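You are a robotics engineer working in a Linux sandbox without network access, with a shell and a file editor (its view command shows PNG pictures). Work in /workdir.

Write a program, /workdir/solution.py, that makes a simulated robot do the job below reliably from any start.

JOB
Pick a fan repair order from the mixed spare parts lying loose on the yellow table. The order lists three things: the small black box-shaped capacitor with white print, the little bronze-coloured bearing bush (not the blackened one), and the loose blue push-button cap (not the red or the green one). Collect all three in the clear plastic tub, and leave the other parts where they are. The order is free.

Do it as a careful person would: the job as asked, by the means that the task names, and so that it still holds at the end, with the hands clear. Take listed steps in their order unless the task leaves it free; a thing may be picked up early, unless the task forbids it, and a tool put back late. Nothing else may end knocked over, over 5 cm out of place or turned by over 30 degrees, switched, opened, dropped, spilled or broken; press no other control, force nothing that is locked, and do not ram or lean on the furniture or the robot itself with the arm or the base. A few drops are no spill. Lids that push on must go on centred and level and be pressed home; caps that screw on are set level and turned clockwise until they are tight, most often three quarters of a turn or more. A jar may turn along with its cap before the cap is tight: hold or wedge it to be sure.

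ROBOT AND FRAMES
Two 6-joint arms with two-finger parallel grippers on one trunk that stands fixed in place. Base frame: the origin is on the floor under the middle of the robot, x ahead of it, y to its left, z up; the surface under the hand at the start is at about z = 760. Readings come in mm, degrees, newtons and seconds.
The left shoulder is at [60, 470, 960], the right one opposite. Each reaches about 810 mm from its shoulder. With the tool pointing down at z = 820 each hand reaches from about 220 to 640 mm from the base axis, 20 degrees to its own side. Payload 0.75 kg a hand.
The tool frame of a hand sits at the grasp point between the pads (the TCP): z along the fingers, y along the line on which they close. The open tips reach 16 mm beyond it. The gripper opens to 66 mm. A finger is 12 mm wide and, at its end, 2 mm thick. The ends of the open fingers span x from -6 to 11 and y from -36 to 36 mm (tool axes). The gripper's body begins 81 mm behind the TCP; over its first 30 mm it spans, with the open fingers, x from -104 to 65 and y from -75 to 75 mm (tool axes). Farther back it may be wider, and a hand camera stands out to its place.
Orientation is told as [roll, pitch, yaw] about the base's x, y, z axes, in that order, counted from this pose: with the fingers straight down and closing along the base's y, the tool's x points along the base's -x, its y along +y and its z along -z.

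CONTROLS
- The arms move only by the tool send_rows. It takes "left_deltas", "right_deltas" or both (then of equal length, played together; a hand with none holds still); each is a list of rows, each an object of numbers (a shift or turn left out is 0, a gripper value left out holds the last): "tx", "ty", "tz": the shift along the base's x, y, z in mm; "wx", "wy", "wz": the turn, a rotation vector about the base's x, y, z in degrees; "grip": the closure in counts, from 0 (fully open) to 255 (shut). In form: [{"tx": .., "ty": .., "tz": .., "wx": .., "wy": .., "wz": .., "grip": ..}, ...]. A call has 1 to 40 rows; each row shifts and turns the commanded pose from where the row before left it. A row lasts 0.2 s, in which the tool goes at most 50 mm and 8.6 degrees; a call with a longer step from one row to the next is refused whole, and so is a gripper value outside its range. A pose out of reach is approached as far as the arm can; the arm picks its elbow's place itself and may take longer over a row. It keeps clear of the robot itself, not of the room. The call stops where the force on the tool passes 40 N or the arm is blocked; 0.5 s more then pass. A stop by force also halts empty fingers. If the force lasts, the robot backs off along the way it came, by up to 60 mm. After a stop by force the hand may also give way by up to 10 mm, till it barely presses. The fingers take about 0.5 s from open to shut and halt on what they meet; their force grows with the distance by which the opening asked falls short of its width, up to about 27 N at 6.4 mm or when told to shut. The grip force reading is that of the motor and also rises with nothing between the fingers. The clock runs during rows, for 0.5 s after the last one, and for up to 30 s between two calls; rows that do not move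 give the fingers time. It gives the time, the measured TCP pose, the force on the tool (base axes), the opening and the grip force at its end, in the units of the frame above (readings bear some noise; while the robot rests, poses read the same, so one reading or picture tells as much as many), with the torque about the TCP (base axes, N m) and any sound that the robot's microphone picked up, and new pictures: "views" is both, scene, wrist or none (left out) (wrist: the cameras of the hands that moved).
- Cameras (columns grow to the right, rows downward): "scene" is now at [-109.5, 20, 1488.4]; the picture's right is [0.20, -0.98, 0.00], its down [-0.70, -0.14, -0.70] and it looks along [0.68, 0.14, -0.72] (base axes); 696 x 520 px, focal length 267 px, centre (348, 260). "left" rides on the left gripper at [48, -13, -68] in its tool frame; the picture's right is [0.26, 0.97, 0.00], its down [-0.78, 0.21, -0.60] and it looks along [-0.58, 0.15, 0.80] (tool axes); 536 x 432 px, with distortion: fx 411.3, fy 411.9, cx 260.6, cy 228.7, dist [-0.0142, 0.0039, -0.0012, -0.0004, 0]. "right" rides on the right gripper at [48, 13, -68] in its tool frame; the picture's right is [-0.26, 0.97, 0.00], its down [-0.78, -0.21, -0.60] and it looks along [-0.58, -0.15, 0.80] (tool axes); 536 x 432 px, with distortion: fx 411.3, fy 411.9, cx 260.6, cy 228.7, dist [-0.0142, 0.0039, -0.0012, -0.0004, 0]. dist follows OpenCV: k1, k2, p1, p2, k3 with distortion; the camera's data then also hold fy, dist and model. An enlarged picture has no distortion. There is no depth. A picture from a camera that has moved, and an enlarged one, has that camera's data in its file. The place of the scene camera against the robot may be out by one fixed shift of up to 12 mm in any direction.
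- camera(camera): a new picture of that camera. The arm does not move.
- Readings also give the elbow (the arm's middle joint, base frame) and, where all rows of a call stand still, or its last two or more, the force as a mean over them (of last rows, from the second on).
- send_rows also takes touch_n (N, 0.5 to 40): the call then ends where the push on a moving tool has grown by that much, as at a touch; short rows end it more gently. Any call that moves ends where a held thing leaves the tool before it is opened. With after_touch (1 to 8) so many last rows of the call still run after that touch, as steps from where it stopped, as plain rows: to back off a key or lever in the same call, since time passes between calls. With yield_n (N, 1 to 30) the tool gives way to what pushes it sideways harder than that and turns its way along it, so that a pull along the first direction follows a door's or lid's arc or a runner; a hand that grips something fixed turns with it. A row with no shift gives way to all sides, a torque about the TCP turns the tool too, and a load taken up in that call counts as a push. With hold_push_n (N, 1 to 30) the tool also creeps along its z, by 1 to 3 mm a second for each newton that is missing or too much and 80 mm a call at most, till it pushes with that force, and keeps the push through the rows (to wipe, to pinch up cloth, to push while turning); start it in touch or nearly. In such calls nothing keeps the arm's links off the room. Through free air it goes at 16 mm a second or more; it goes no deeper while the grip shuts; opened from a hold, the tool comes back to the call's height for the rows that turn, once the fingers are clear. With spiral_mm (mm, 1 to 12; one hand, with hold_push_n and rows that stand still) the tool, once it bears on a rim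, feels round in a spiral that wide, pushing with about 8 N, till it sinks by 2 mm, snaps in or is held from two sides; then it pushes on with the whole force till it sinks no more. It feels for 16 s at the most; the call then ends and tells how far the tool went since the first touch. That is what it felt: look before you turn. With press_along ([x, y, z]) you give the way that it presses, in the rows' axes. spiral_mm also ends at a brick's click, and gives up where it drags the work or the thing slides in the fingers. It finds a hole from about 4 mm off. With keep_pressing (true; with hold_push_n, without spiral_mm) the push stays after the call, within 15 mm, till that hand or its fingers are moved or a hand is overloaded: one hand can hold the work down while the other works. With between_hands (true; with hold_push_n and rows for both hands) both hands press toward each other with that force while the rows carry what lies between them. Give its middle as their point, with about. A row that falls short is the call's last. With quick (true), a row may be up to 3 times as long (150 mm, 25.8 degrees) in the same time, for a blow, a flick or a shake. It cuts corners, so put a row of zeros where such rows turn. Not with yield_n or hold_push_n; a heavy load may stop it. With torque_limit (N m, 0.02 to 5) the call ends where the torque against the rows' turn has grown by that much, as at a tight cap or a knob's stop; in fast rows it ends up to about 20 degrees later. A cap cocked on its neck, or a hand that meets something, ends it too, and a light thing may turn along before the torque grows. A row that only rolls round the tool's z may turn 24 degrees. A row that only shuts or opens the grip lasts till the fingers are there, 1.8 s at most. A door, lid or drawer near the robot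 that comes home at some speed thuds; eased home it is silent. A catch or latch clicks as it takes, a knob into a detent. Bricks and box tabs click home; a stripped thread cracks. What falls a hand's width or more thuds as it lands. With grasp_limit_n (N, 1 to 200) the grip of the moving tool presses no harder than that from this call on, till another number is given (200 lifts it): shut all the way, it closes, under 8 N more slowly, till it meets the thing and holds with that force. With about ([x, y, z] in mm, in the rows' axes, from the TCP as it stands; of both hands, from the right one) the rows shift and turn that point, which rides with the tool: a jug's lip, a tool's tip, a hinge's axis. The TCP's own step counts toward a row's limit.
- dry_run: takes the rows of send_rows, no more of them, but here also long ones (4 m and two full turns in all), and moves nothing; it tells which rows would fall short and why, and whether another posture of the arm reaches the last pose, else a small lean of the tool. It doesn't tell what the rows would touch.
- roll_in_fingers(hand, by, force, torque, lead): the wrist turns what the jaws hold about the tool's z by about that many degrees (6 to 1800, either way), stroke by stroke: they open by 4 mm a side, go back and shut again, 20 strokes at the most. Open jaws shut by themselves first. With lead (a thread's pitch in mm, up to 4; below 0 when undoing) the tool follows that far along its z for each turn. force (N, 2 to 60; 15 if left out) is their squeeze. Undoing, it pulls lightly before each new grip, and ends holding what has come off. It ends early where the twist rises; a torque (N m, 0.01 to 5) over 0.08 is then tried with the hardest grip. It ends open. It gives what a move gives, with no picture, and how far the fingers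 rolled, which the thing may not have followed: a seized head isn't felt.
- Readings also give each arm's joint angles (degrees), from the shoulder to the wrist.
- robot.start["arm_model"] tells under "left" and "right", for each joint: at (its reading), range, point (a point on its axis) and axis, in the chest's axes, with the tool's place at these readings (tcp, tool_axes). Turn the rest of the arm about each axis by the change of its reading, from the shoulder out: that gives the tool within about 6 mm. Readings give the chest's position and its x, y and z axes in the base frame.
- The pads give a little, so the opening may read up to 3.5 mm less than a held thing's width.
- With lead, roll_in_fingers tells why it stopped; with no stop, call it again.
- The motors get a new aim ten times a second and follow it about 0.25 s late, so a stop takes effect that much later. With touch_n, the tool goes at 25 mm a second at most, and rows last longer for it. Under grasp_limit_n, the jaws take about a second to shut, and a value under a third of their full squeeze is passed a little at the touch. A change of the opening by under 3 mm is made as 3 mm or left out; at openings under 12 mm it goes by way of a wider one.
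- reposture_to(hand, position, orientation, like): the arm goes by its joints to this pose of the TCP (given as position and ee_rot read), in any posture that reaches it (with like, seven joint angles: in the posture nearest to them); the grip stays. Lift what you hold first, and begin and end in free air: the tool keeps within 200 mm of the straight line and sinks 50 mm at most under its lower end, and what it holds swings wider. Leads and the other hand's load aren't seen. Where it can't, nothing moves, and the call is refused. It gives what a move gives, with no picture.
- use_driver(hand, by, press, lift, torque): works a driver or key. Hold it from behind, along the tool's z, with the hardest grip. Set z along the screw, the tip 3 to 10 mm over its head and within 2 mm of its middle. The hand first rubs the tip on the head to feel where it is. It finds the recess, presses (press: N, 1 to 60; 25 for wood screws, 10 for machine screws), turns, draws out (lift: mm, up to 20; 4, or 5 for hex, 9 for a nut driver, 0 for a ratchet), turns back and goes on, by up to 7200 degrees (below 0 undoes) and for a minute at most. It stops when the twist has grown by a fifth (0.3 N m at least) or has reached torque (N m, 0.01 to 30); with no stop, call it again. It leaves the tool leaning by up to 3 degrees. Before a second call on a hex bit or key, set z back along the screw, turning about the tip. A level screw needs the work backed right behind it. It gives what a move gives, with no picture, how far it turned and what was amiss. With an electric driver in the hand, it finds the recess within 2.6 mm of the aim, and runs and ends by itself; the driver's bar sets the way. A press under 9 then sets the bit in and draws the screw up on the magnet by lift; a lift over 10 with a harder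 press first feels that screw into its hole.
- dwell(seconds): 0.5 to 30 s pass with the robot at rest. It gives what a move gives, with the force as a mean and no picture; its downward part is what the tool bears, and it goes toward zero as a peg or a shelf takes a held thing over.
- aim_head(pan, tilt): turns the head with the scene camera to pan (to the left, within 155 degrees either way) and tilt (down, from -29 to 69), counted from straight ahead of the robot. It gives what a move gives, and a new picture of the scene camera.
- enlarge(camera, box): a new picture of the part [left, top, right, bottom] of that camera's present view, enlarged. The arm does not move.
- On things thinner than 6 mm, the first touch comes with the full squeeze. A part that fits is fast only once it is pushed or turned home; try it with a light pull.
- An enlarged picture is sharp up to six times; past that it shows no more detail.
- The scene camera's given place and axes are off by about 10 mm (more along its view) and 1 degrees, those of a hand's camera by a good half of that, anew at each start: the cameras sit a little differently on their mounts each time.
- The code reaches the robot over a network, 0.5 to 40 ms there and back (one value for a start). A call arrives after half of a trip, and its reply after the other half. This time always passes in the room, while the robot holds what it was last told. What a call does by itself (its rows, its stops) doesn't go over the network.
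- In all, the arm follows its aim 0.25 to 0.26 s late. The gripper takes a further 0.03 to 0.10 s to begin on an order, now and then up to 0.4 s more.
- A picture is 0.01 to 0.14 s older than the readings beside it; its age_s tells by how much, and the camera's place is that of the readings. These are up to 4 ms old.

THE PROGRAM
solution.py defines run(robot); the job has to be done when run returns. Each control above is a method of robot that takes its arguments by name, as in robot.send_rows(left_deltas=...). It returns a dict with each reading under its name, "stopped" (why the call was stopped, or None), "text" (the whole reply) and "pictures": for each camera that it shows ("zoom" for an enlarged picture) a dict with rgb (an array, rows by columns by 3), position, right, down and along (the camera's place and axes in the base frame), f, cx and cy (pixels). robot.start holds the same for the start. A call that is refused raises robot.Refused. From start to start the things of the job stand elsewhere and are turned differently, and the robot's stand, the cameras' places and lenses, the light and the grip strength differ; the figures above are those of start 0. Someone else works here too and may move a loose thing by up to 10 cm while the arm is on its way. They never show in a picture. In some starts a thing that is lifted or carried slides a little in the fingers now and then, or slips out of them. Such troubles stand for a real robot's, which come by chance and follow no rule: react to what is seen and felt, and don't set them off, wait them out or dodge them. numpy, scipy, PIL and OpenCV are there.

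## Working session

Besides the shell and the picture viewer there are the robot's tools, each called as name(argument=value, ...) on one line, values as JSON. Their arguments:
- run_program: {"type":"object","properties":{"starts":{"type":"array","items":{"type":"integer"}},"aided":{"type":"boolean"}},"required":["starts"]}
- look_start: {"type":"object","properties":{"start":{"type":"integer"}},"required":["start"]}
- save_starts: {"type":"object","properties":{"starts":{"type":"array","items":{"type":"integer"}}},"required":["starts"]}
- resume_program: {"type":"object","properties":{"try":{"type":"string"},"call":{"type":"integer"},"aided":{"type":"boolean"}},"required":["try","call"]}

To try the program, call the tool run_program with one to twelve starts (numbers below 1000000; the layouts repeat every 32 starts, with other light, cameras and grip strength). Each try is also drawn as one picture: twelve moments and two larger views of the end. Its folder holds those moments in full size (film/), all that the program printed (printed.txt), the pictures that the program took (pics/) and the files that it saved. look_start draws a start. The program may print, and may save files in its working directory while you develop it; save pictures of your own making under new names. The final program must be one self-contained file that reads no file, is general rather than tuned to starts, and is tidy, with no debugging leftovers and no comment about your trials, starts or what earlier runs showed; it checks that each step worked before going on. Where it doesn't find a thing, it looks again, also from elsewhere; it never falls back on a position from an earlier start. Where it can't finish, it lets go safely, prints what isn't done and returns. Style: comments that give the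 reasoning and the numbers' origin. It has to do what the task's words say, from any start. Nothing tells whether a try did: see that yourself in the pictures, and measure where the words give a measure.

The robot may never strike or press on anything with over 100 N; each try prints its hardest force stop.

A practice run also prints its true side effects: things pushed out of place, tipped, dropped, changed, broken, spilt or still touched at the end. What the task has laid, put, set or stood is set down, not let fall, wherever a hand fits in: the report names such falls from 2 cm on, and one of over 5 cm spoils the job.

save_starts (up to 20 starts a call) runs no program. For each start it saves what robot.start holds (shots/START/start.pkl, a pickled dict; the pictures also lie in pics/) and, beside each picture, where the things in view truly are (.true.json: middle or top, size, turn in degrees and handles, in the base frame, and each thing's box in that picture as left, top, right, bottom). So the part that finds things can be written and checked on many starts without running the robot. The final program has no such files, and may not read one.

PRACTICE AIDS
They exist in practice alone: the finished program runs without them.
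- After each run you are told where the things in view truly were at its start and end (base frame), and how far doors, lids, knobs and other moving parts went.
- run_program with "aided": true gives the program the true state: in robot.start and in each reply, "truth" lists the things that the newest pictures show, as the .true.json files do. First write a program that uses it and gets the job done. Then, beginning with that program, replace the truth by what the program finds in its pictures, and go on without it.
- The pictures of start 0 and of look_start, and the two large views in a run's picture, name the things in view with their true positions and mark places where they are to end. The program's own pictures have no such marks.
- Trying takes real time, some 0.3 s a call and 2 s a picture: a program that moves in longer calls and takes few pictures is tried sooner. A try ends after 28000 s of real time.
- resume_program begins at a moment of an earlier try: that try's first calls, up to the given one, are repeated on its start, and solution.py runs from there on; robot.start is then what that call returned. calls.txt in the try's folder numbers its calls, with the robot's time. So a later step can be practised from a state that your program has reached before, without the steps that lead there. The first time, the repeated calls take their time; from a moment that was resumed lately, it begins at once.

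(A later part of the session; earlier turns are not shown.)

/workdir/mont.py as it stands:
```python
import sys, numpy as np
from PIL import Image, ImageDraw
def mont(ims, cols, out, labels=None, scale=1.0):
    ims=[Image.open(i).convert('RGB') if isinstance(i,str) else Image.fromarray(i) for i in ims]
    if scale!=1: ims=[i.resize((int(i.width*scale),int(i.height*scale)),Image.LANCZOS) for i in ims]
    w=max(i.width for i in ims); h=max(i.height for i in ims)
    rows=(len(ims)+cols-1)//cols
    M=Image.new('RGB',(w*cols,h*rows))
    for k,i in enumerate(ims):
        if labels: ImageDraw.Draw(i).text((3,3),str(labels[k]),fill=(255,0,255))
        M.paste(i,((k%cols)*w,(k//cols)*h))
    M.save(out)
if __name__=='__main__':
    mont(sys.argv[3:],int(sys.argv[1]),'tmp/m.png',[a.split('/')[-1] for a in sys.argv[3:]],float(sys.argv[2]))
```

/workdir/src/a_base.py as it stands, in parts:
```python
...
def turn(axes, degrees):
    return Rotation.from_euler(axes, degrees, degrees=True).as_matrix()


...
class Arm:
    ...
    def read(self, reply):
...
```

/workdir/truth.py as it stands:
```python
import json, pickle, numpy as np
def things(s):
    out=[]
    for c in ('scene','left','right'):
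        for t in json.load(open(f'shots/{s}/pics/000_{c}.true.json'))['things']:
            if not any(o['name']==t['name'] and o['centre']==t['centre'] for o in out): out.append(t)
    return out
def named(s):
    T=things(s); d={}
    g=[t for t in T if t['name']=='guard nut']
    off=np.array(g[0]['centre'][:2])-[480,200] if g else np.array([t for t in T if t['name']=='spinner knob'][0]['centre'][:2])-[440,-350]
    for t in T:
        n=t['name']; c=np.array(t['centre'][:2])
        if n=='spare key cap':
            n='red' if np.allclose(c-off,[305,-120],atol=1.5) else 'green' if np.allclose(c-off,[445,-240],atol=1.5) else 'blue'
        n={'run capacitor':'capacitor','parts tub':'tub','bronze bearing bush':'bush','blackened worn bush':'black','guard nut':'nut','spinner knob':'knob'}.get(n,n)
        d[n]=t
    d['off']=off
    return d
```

View /workdir/tmp/m.png

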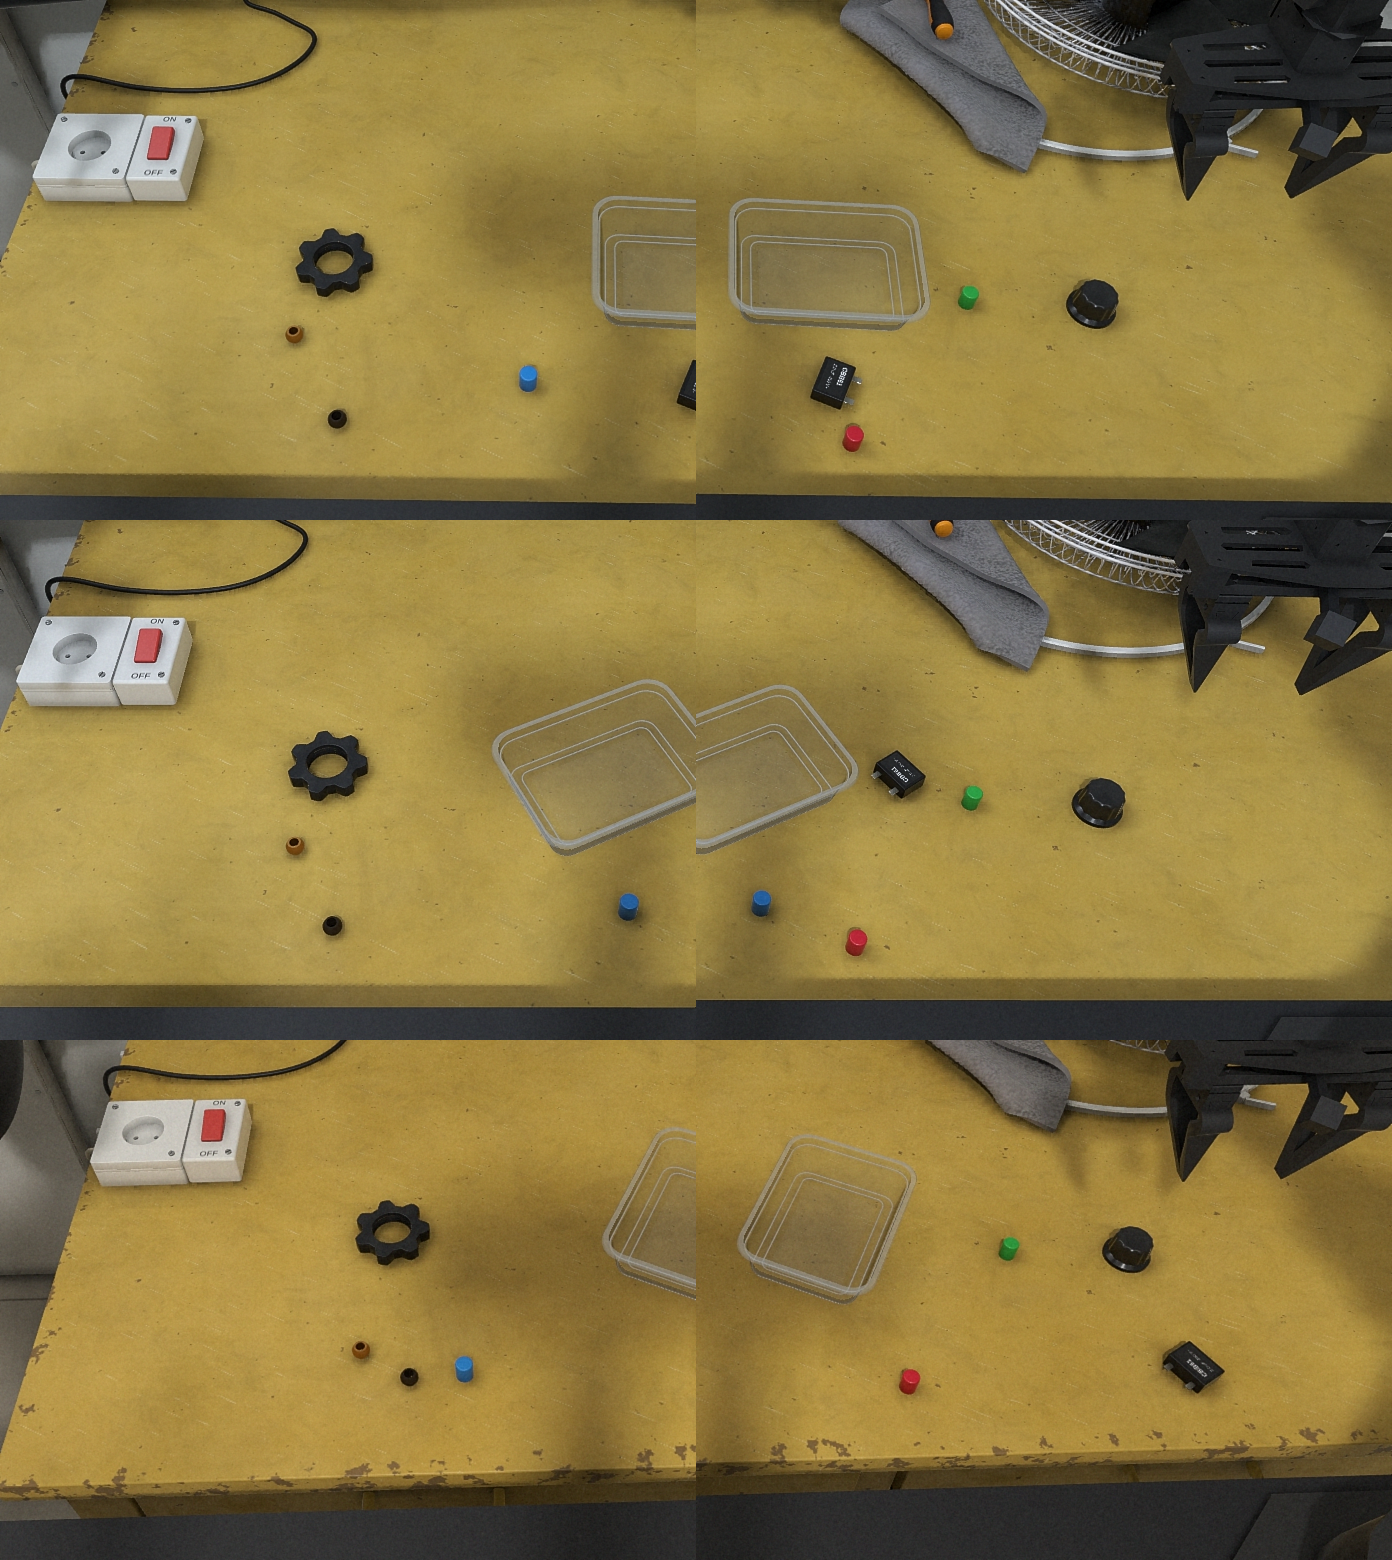

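View /workdir/tmp/m2.png

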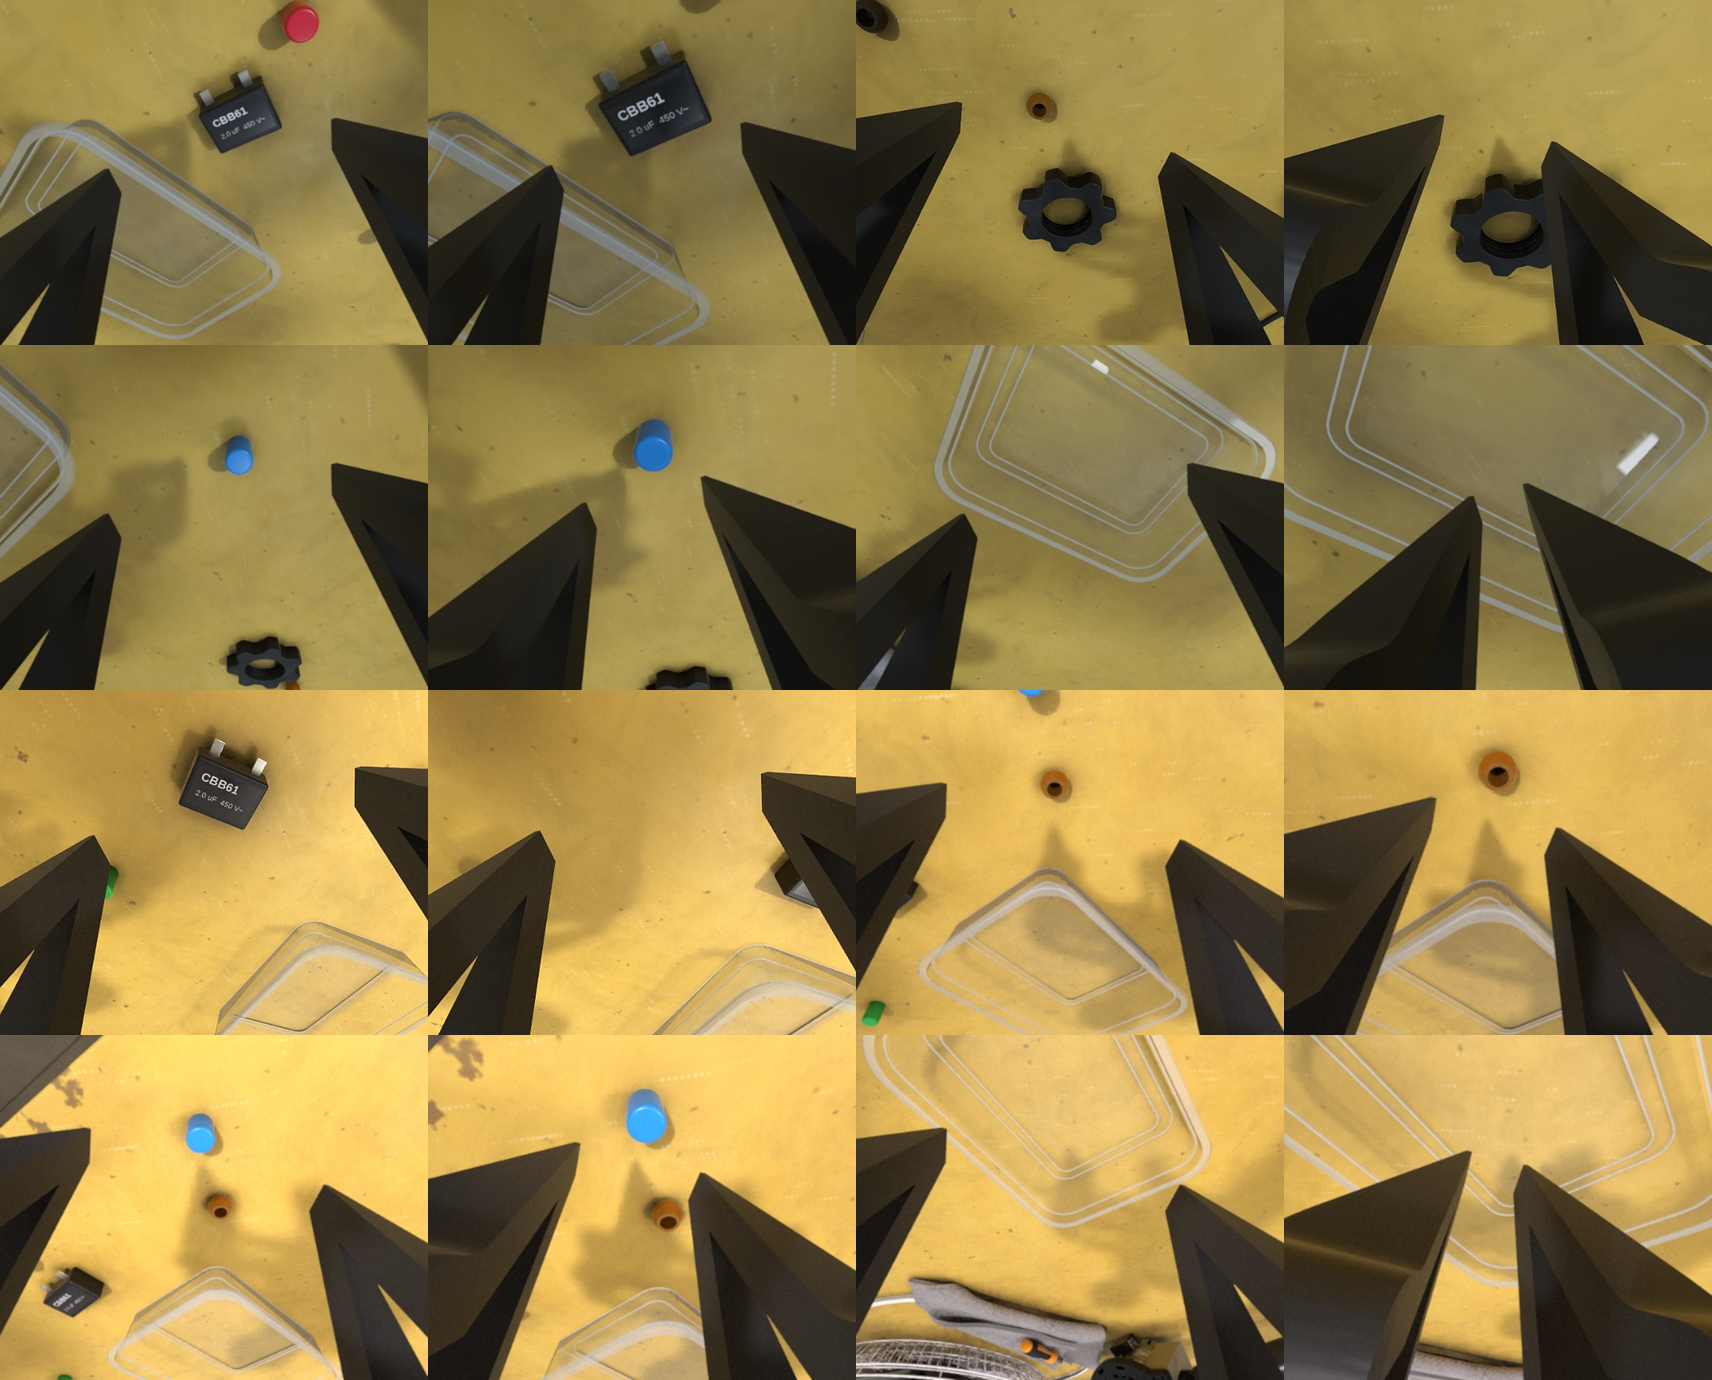

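```bash
cd /workdir; cat > col.py <<'EOF'
import pickle, json, numpy as np, cv2
from truth import named
np.set_printoptions(precision=2,suppress=True,linewidth=200)
S={}
tabs=[]
for s in range(32):
    r=pickle.load(open(f'shots/{s}/start.pkl','rb')); N=named(s)
    for c in ('left','right'):
        im=cv2.GaussianBlur(r['pictures'][c]['rgb'].astype(np.float32),(0,0),.8); R,G,B=im.transpose(2,0,1)
        y=(G>.68*R)&(G<1.08*R)&(B<.65*G)&(R>70); T=np.median(im[y],0); tabs.append(T)
        F=np.dstack([R/T[0],G/(R+1)/(T[1]/T[0]),B/(G+1),((R+G)/2-B)/((T[0]+T[1])/2-T[2]),(B-R)/T[0],(G-R)/T[0]])
        S.setdefault('table',[]).append(F[cv2.erode(y.astype(np.uint8),np.ones((9,9)))>0][::50])
        for t in json.load(open(f'shots/{s}/pics/000_{c}.true.json'))['things']:
            n=[k for k,v in N.items() if k!='off' and v['centre']==t['centre'] and v['name']==t['name']]
            if 'box' in t and n and n[0] in('capacitor','bush','blue','red','green','black','knob'):
                l,tp,rr,b=t['box']
                if l<1 or tp<1 or rr>534 or b>430 or (b>95 and (l<150 or rr>370)): continue
                m=np.zeros(y.shape,np.uint8); cv2.ellipse(m,((l+rr)//2,(tp+b)//2),(int((rr-l)*.33),int((b-tp)*.33)),0,0,360,1,-1)
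                S.setdefault(n[0],[]).append(F[m>0])
tabs=np.array(tabs); print('table',tabs.min(0),tabs.max(0),'G/R',np.percentile(tabs[:,1]/tabs[:,0],[0,50,100]),'B/G',np.percentile(tabs[:,2]/tabs[:,1],[0,50,100]))
for k,v in S.items():
    a=np.vstack(v); print(k,len(v))
    for i,n in enumerate(['R/Tr','g','B/G','Y','B-R','G-R']): print('    ',n,np.percentile(a[:,i],[.1,2,10,50,90,98,99.9]),end='')
    print()
EOF
python3 col.py
```

```text
table [141.27 117.26  55.69] [235.16 192.54 100.31] G/R [0.79 0.84 0.97] B/G [0.46 0.5  0.55]
table 64
     R/Tr [0.42 0.68 0.81 1.01 1.12 1.21 1.32]     g [0.95 0.96 0.98 0.99 1.01 1.03 1.05]     B/G [0.42 0.44 0.46 0.5  0.55 0.6  0.63]     Y [0.42 0.66 0.81 0.99 1.1  1.19 1.26]     B-R [-0.75 -0.7  -0.65 -0.57 -0.46 -0.38 -0.24]     G-R [-0.23 -0.22 -0.19 -0.16 -0.12 -0.07 -0.02]
bush 22
     R/Tr [0.03 0.05 0.19 0.52 0.81 0.95 1.09]     g [0.31 0.51 0.61 0.75 0.84 0.87 1.04]     B/G [0.03 0.06 0.12 0.35 0.5  0.55 0.72]     Y [0.03 0.06 0.25 0.58 0.89 1.05 1.11]     B-R [-0.69 -0.65 -0.58 -0.38 -0.17 -0.04 -0.02]     G-R [-0.32 -0.29 -0.27 -0.17 -0.09 -0.02 -0.  ]
black 20
     R/Tr [0.02 0.03 0.04 0.16 0.25 0.27 0.31]     g [0.24 0.53 0.69 0.9  0.97 1.   1.02]     B/G [0.06 0.17 0.31 0.61 0.76 0.81 0.87]     Y [0.01 0.03 0.05 0.11 0.18 0.22 0.24]     B-R [-0.16 -0.14 -0.12 -0.07 -0.03 -0.02 -0.01]     G-R [-0.08 -0.06 -0.05 -0.03 -0.01 -0.    0.  ]
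capacitor 15
     R/Tr [0.15 0.16 0.19 0.24 0.49 0.68 0.79]     g [0.89 0.96 1.06 1.16 1.19 1.21 1.23]     B/G [0.41 0.5  0.8  0.97 1.03 1.05 1.07]     Y [-0.1  -0.07 -0.04  0.    0.1   0.34  0.55]     B-R [-0.33 -0.2  -0.06 -0.    0.02  0.04  0.06]     G-R [-0.1  -0.07 -0.02 -0.    0.01  0.01  0.02]
green 31
     R/Tr [0.16 0.18 0.22 0.28 0.34 0.39 0.44]     g [1.99 2.26 2.55 3.19 3.89 4.05 4.14]     B/G [0.26 0.3  0.34 0.43 0.48 0.5  0.55]     Y [0.29 0.31 0.32 0.39 0.45 0.49 0.56]     B-R [-0.16 -0.09 -0.06  0.08  0.15  0.18  0.19]     G-R [0.16 0.21 0.29 0.52 0.67 0.7  0.72]
knob 8
     R/Tr [0.15 0.17 0.2  0.25 0.29 0.38 0.64]     g [0.9  0.93 0.99 1.16 1.19 1.2  1.21]     B/G [0.39 0.49 0.59 0.96 1.05 1.06 1.07]     Y [-0.11 -0.07 -0.06  0.01  0.18  0.23  0.27]     B-R [-0.16 -0.14 -0.1  -0.01  0.04  0.04  0.07]     G-R [-0.05 -0.04 -0.03 -0.    0.02  0.02  0.04]
red 5
     R/Tr [0.5  0.57 0.79 1.02 1.35 1.37 1.41]     g [0.25 0.26 0.28 0.31 0.38 0.43 0.47]     B/G [0.47 0.58 0.9  1.19 1.29 1.32 1.33]     Y [0.43 0.47 0.53 0.63 0.79 0.8  0.81]     B-R [-0.92 -0.91 -0.9  -0.72 -0.56 -0.45 -0.39]     G-R [-1.03 -1.02 -1.01 -0.76 -0.54 -0.38 -0.32]
blue 13
     R/Tr [0.2  0.21 0.23 0.27 0.37 0.47 0.59]     g [1.7  1.86 2.05 2.78 3.55 3.66 3.78]     B/G [1.24 1.29 1.37 1.49 1.59 1.63 1.64]     Y [-1.53 -1.5  -1.43 -1.1  -0.62 -0.36 -0.28]     B-R [0.2  0.26 0.44 0.76 0.96 1.01 1.02]     G-R [0.11 0.14 0.23 0.4  0.51 0.52 0.52]
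```

```bash
cd /workdir; cat > src/b_vision.py <<'EOF'


class View:
    def __init__(self, picture, position=None, axes=None):
        self.focal = np.array([picture["f"], picture.get("fy", picture["f"])])
        self.middle = np.array([picture["cx"], picture["cy"]])
        self.position = np.array(picture["position"]) if position is None else position
        self.axes = np.array([picture["right"], picture["down"], picture["along"]]) if axes is None else axes
        rgb = np.ascontiguousarray(picture["rgb"], np.float32)
        if "dist" in picture:
            lens = np.diag([*self.focal, 1.0])
            lens[:2, 2] = self.middle
            maps = cv2.initUndistortRectifyMap(lens, np.array(picture["dist"]), None, lens, rgb.shape[1::-1], cv2.CV_32FC1)
            rgb = cv2.remap(rgb, *maps, cv2.INTER_LINEAR, borderMode=cv2.BORDER_REPLICATE)
        self.rgb = cv2.GaussianBlur(rgb, (0, 0), 0.8)
        self.hidden = np.zeros(rgb.shape[:2], bool)
        self.sort_colours()

    def sort_colours(self):
        r, g, b = self.rgb.transpose(2, 0, 1)
        yellow = (g > 0.7 * r) & (g < 1.08 * r) & (b < 0.65 * g) & (r > 70)
        tr, tg, tb = np.median(self.rgb[yellow], axis=0) if yellow.any() else (200.0, 168.0, 84.0)
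        hue = g / (r + 1) * tr / tg
        chroma = (r + g - 2 * b) / (tr + tg - 2 * tb)
        red = (hue < 0.55) & (b > 0.65 * g) & (r > 0.35 * tr)
        blue = (b - r > 0.2 * tr) & (b > 1.1 * g) & (b > 1.4 * r)
        green = (g - r > 0.12 * tr) & (g > 1.3 * b)
        bronze = (hue < 0.89) & (b < 0.62 * g) & (r > 0.3 * tr) & ~grown(red, 3)
        dark = (r < 0.45 * tr) & (chroma < 0.27) & ~grown(red | blue | green, 2)
        self.masks = {"red": red, "blue": blue, "green": green, "bronze": bronze, "dark": dark}
        self.table = (abs(hue - 1) < 0.11) & (chroma > 0.27) & (b < 0.8 * g)
        self.pale = (b - (r + g) * tb / (tr + tg)) / tr

    def project(self, points):
        local = (points - self.position) @ self.axes.T
        return self.middle + self.focal * local[..., :2] / np.maximum(local[..., 2:], 1.0)

    def on_plane(self, pixel, z):
        ray = np.r_[(pixel - self.middle) / self.focal, 1.0] @ self.axes
        return self.position + ray * (z - self.position[2]) / min(ray[2], -0.01)

    def scale(self, point):
        return self.focal[0] / max((point - self.position) @ self.axes[2], 1.0)

    def sample(self, image, pixels, outside=0.0):
        return ndimage.map_coordinates(np.asarray(image, np.float32), [pixels[..., 1], pixels[..., 0]], order=1, cval=outside)


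def grown(mask, pixels):
    disc = cv2.getStructuringElement(cv2.MORPH_ELLIPSE, (2 * pixels + 1,) * 2)
    return cv2.dilate(mask.astype(np.uint8), disc) > 0


def rounded_box(half_x, half_y, corner, spacing):
    """Points round a box with round corners, and their outward normals."""
    angle = np.radians(np.arange(0, 361, 1.0))
    normals = np.c_[np.cos(angle), np.sin(angle)]
    points = np.where(normals > 1e-9, 1, -1) * [half_x - corner, half_y - corner] + corner * normals
    points = np.vstack([points, points[:1]]); normals = np.vstack([normals, normals[:1]])
    length = np.r_[0, np.cumsum(np.linalg.norm(np.diff(points, axis=0), axis=1))]
    at = np.arange(0, length[-1], spacing)
    return tuple(np.stack([np.interp(at, length, c) for c in a.T], axis=1) for a in (points, normals))
EOF
cat > tubm.py <<'EOF'
exec(open('src/a_base.py').read()+open('src/b_vision.py').read())
import pickle
from truth import named
from mont import mont
L=pickle.load(open('runs/005_start3/log.pkl','rb')); v=View(L['scene'][0]['pictures']['zoom']); t=named(3)['tub']
ims=[]
for z in (800,762):
    gx,gy=np.meshgrid(np.arange(-100,100,.25),np.arange(-110,110,.25),indexing='ij')
    P=np.stack([gx,gy,0*gx],-1)@turn('z',t['yaw']).T+[t['centre'][0],t['centre'][1],z]
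    im=v.sample(v.pale,v.project(P)); 
    ims.append(np.dstack([np.clip(im*900+40,0,255).astype(np.uint8)]*3))
    from scipy.signal import find_peaks
    for ax,n in((1,'x'),(0,'y')):
        pr=(im[:,360:520] if ax else im[360:440]).mean(ax); pk,pp=find_peaks(pr,prominence=.015,width=1)
        print(z,n,[(k*.25-(100 if ax else 110),round(w*.25,1),round(float(h),2)) for k,w,h in zip(pk.tolist(),pp['widths'].tolist(),pp['prominences'])])
mont(ims,2,'tmp/m.png',scale=.8)
EOF
python3 tubm.py
```

```text
800 x [(-37.25, 4.4, 0.3), (-27.0, 3.5, 0.2), (4.25, 3.3, 0.2), (10.75, 2.7, 0.15), (22.0, 16.3, 0.02), (84.0, 7.9, 0.45), (95.75, 3.7, 0.09)]
800 y [(-81.25, 6.8, 0.36), (-6.0, 128.1, 0.08), (76.0, 2.2, 0.16), (82.0, 4.5, 0.31)]
762 x [(-69.5, 4.7, 0.3), (-58.75, 3.7, 0.2), (-25.75, 3.5, 0.2), (-19.0, 2.9, 0.16), (-6.25, 21.6, 0.02), (58.5, 8.4, 0.46), (70.75, 3.9, 0.09)]
762 y [(-78.5, 7.4, 0.37), (-70.25, 2.7, 0.24), (-62.0, 2.6, 0.19), (-35.0, 71.6, 0.05), (62.75, 2.6, 0.18), (70.5, 2.6, 0.18), (87.5, 2.3, 0.16), (94.0, 4.7, 0.31)]
```

View /workdir/tmp/m.png

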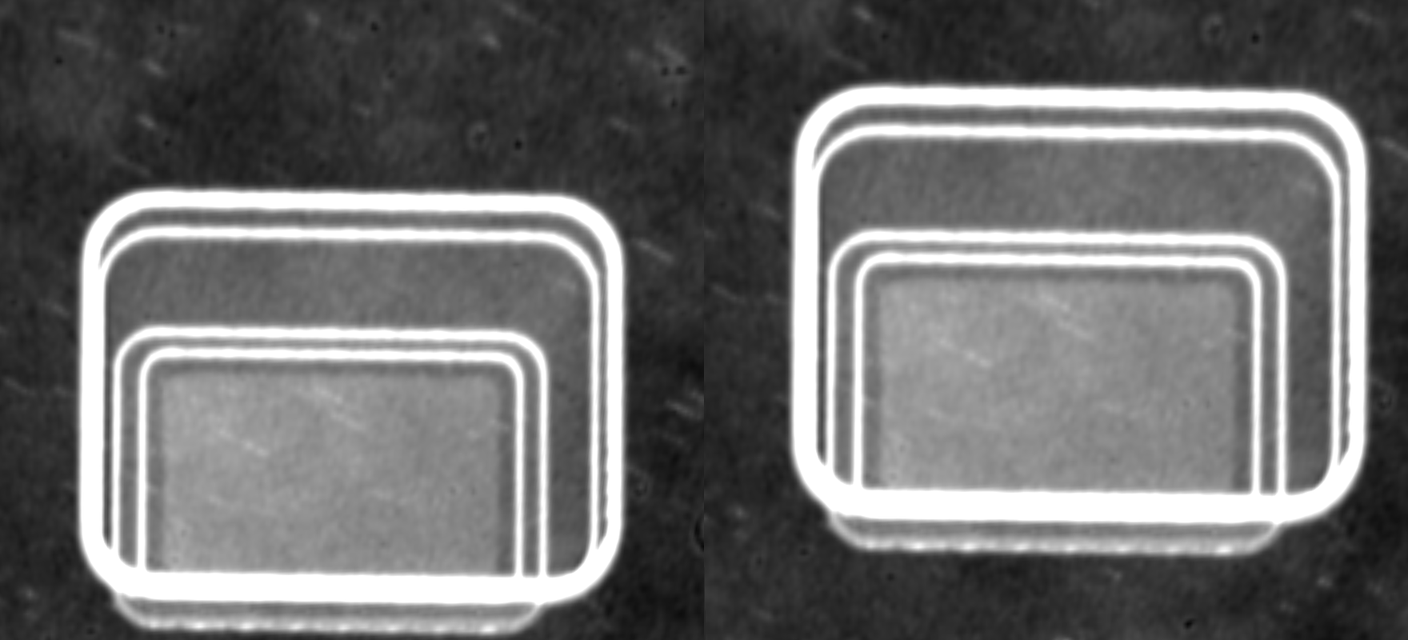

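```bash
cd /workdir && ls -la . src runs && cat src/a_base.py && cat src/b_vision.py
```

```text
.:
total 88
drwxr-xr-x  8 agent agent 4096 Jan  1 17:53 .
drwxr-xr-x 22 root  root  4096 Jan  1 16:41 ..
-rw-r--r--  1 agent agent 1618 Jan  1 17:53 col.py
-rw-r--r--  1 agent agent 2233 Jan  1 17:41 err1.py
-rw-r--r--  1 agent agent 1234 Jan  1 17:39 fing.py
-rw-r--r--  1 agent agent 1188 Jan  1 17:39 fing2.py
-rw-r--r--  1 agent agent 4530 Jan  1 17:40 fing3.py
-rw-r--r--  1 agent agent  780 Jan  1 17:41 fing4.py
-rw-r--r--  1 agent agent 1882 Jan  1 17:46 kin.py
-rw-r--r--  1 agent agent  650 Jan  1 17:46 lag.py
-rw-r--r--  1 agent agent  748 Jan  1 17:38 mont.py
drwxr-xr-x  2 agent agent 4096 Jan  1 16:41 pics
drwxr-xr-x 13 agent agent 4096 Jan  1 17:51 runs
drwxr-xr-x 34 agent agent 4096 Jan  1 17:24 shots
-rw-r--r--  1 agent agent 6459 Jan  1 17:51 solution.py
drwxr-xr-x  2 agent agent 4096 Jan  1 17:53 src
drwxr-xr-x  3 agent agent 4096 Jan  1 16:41 start0
drwxr-xr-x  2 agent agent 4096 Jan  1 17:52 tmp
-rw-r--r--  1 agent agent  954 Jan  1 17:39 truth.py
-rw-r--r--  1 agent agent  916 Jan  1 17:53 tubm.py

runs:
total 52
drwxr-xr-x 13 agent agent 4096 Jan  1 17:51 .
drwxr-xr-x  8 agent agent 4096 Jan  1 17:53 ..
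drwxr-xr-x  4 agent agent 4096 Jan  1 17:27 003_start0
drwxr-xr-x  4 agent agent 4096 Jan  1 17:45 004_start0
drwxr-xr-x  4 agent agent 4096 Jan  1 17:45 004_start1
drwxr-xr-x  4 agent agent 4096 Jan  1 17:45 004_start2
drwxr-xr-x  4 agent agent 4096 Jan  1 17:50 005_start10
drwxr-xr-x  4 agent agent 4096 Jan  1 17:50 005_start20
drwxr-xr-x  4 agent agent 4096 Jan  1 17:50 005_start23
drwxr-xr-x  4 agent agent 4096 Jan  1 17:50 005_start3
drwxr-xr-x  4 agent agent 4096 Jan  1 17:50 005_start4
drwxr-xr-x  4 agent agent 4096 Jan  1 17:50 005_start9
drwxr-xr-x  4 agent agent 4096 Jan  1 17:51 006_start9

src:
total 28
drwxr-xr-x 2 agent agent 4096 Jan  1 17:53 .
drwxr-xr-x 8 agent agent 4096 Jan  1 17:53 ..
-rw-r--r-- 1 agent agent 5670 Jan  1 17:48 a_base.py
-rw-r--r-- 1 agent agent 3310 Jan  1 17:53 b_vision.py
-rw-r--r-- 1 agent agent 1936 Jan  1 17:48 collect.py
-rw-r--r-- 1 agent agent  789 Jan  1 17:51 exp.py
import cv2
import numpy as np
from scipy import ndimage, optimize
from scipy.spatial.transform import Rotation

TABLE_Z = 760.0
TIP = np.array([2.8, 0.0, 15.7])
PARK = np.array([330.0, 400.0, 990.0])
UP = np.array([0.0, 0.0, 1.0])
TOOL_DOWN = np.diag([-1.0, 1.0, -1.0])


class Trouble(Exception):
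    """A step did not work out; the caller backs off and looks again."""


def turn(axes, degrees):
    return Rotation.from_euler(axes, degrees, degrees=True).as_matrix()


def turn_vector(rot):
    return Rotation.from_matrix(rot).as_rotvec(degrees=True)


def tool_axes(yaw, lean):
    return turn("yz", [-lean, yaw]) @ TOOL_DOWN


class Arm:
    JOINTS = [0, 1, 3, 4, 5, 6]

    def __init__(self, robot, side):
        self.robot, self.side = robot, side
        self.model = {k: np.array(v, float) for k, v in robot.start["arm_model"][side].items()}
        self.chest = np.array(robot.start["chest position"])
        self.shoulder = self.chest + self.model["point"][1]
        self.home = PARK * [1, np.sign(self.shoulder[1]), 1]
        self.read(robot.start)
        self.aim = self.q
        self.yaw = self.lean = 0.0

    def forward(self, q):
        rot, shift, axes, points = np.eye(3), self.chest, [], []
        for j, angle in zip(self.JOINTS, q):
            axis, point = self.model["axis"][j], self.model["point"][j]
            axes.append(rot @ axis)
            points.append(rot @ point + shift)
            step = Rotation.from_rotvec(axis * (angle - self.model["at"][j]), degrees=True).as_matrix()
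            shift, rot = shift + rot @ (point - step @ point), rot @ step
        tool = rot @ self.model["tool_axes"].T
        tip = rot @ self.model["tcp"] + shift + tool @ TIP
        jacobian = np.vstack([np.radians(np.cross(axes, tip - points)).T, np.transpose(axes)])
        return tip, tool, jacobian

    def inverse(self, tip, rot, q):
        for _ in range(30):
            at, tool, jacobian = self.forward(q)
            miss = np.r_[tip - at, turn_vector(rot @ tool.T)]
            if abs(miss).max() < 0.01:
                return q
            step = np.linalg.solve(jacobian, miss)
            q = q + step * min(1.0, 15.0 / abs(step).max())
        raise Trouble(f"the {self.side} arm cannot reach {tip.round()}")

    def read(self, reply):
        self.joints = reply[self.side + "_joint angles"]
        self.rot = turn("xyz", reply[self.side + "_ee_rot"]) @ TOOL_DOWN
        self.tip = reply[self.side + "_position"] + self.rot @ TIP
        self.q = self.inverse(self.tip, self.rot, np.array(self.joints)[self.JOINTS])
        self.width = reply[self.side + "_width"]
        self.squeeze = reply[self.side + "_grip_force"]
        self.force = np.array(reply[self.side + "_wrist_force"])

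    def send(self, rows, **options):
        for first in range(0, len(rows), 40):
            reply = self.robot.send_rows(**{self.side + "_deltas": rows[first:first + 40]}, **options)
            self.read(reply)
            if reply["stopped"]:
                raise Trouble(reply["stopped"])

    def park(self):
        rot = tool_axes(0, 0)
        reply = self.robot.reposture_to(hand=self.side, position=(self.home - rot @ TIP).tolist(),
                                        orientation=[0, 0, 0], like=self.joints)
        self.read(reply)
        self.aim = self.inverse(self.home, rot, self.q)
        self.yaw = self.lean = 0.0

    def lead_band(self, tip):
        radius = np.hypot(*(tip - self.shoulder)[:2])
        return (np.array([-0.12, -0.5 - 0.004 * radius, -0.9, -0.1, -0.25, -0.15]),
                np.array([0.12, -0.1, 0.1, 0.1, 0.25, 0.15]))

    def steer(self, aims):
        rows = []
        tip, rot, _ = self.forward(self.aim)
        for aim in aims:
            next_tip, next_rot, _ = self.forward(aim)
            shift = next_tip - tip - (next_rot - rot) @ TIP
            twist = turn_vector(next_rot @ rot.T)
            count = int(max(np.linalg.norm(shift) / 49, np.linalg.norm(twist) / 8.5)) + 1
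            rows += [dict(zip(("tx", "ty", "tz", "wx", "wy", "wz"), (np.r_[shift, twist] / count).tolist()))] * count
            tip, rot = next_tip, next_rot
        self.aim = aims[-1]
        self.send(rows)

    def go(self, goal, yaw=None, lean=None, step=30.0):
        start = np.r_[self.tip, self.yaw, self.lean]
        end = np.r_[goal, self.yaw if yaw is None else yaw, self.lean if lean is None else lean]
        count = int(1.3 * max(np.linalg.norm((end - start)[:3]) / step, np.linalg.norm((end - start)[3:]) / 7)) + 1
        q, lead, aims = self.q, self.aim - self.q, []
        for k in np.arange(1, count + 1) / count:
            pose = start + (end - start) * (k - 0.3 * np.sin(2 * np.pi * k) / (2 * np.pi))
            next_q = self.inverse(pose[:3], tool_axes(*pose[3:]), q)
            low, high = self.lead_band(pose[:3])
            lead = np.where(next_q - q > 0.05, high, np.where(next_q - q < -0.05, low, np.clip(lead, low, high)))
            q = next_q
            aims.append(q + lead)
        self.yaw, self.lean = end[3:]
        self.steer(aims)

    def settle(self, goal, within=1.0):
        for n in range(6):
            if np.linalg.norm(goal - self.tip) < within:
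                return n
            q = self.inverse(goal, tool_axes(self.yaw, self.lean), self.q)
            low, high = self.lead_band(goal)
            lead, miss = self.aim - self.q, q - self.q
            lead = np.where(miss > 0.07, np.maximum(lead, high), np.where(miss < -0.07, np.minimum(lead, low), lead))
            self.steer([q + lead])
        return 6

    def open_to(self, width):
        self.send([{"grip": float(np.clip(255 * (1 - width / 66), 0, 255))}])


class View:
    def __init__(self, picture, position=None, axes=None):
        self.focal = np.array([picture["f"], picture.get("fy", picture["f"])])
        self.middle = np.array([picture["cx"], picture["cy"]])
        self.position = np.array(picture["position"]) if position is None else position
        self.axes = np.array([picture["right"], picture["down"], picture["along"]]) if axes is None else axes
        rgb = np.ascontiguousarray(picture["rgb"], np.float32)
        if "dist" in picture:
            lens = np.diag([*self.focal, 1.0])
            lens[:2, 2] = self.middle
            maps = cv2.initUndistortRectifyMap(lens, np.array(picture["dist"]), None, lens, rgb.shape[1::-1], cv2.CV_32FC1)
            rgb = cv2.remap(rgb, *maps, cv2.INTER_LINEAR, borderMode=cv2.BORDER_REPLICATE)
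        self.rgb = cv2.GaussianBlur(rgb, (0, 0), 0.8)
        self.hidden = np.zeros(rgb.shape[:2], bool)
        self.sort_colours()

    def sort_colours(self):
        r, g, b = self.rgb.transpose(2, 0, 1)
        yellow = (g > 0.7 * r) & (g < 1.08 * r) & (b < 0.65 * g) & (r > 70)
        tr, tg, tb = np.median(self.rgb[yellow], axis=0) if yellow.any() else (200.0, 168.0, 84.0)
        hue = g / (r + 1) * tr / tg
        chroma = (r + g - 2 * b) / (tr + tg - 2 * tb)
        red = (hue < 0.55) & (b > 0.65 * g) & (r > 0.35 * tr)
        blue = (b - r > 0.2 * tr) & (b > 1.1 * g) & (b > 1.4 * r)
        green = (g - r > 0.12 * tr) & (g > 1.3 * b)
        bronze = (hue < 0.89) & (b < 0.62 * g) & (r > 0.3 * tr) & ~grown(red, 3)
        dark = (r < 0.45 * tr) & (chroma < 0.27) & ~grown(red | blue | green, 2)
        self.masks = {"red": red, "blue": blue, "green": green, "bronze": bronze, "dark": dark}
        self.table = (abs(hue - 1) < 0.11) & (chroma > 0.27) & (b < 0.8 * g)
        self.pale = (b - (r + g) * tb / (tr + tg)) / tr

    def project(self, points):
        local = (points - self.position) @ self.axes.T
        return self.middle + self.focal * local[..., :2] / np.maximum(local[..., 2:], 1.0)

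    def on_plane(self, pixel, z):
        ray = np.r_[(pixel - self.middle) / self.focal, 1.0] @ self.axes
        return self.position + ray * (z - self.position[2]) / min(ray[2], -0.01)

    def scale(self, point):
        return self.focal[0] / max((point - self.position) @ self.axes[2], 1.0)

    def sample(self, image, pixels, outside=0.0):
        return ndimage.map_coordinates(np.asarray(image, np.float32), [pixels[..., 1], pixels[..., 0]], order=1, cval=outside)


def grown(mask, pixels):
    disc = cv2.getStructuringElement(cv2.MORPH_ELLIPSE, (2 * pixels + 1,) * 2)
    return cv2.dilate(mask.astype(np.uint8), disc) > 0


def rounded_box(half_x, half_y, corner, spacing):
    """Points round a box with round corners, and their outward normals."""
    angle = np.radians(np.arange(0, 361, 1.0))
    normals = np.c_[np.cos(angle), np.sin(angle)]
    points = np.where(normals > 1e-9, 1, -1) * [half_x - corner, half_y - corner] + corner * normals
    points = np.vstack([points, points[:1]]); normals = np.vstack([normals, normals[:1]])
    length = np.r_[0, np.cumsum(np.linalg.norm(np.diff(points, axis=0), axis=1))]
    at = np.arange(0, length[-1], spacing)
    return tuple(np.stack([np.interp(at, length, c) for c in a.T], axis=1) for a in (points, normals))
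```

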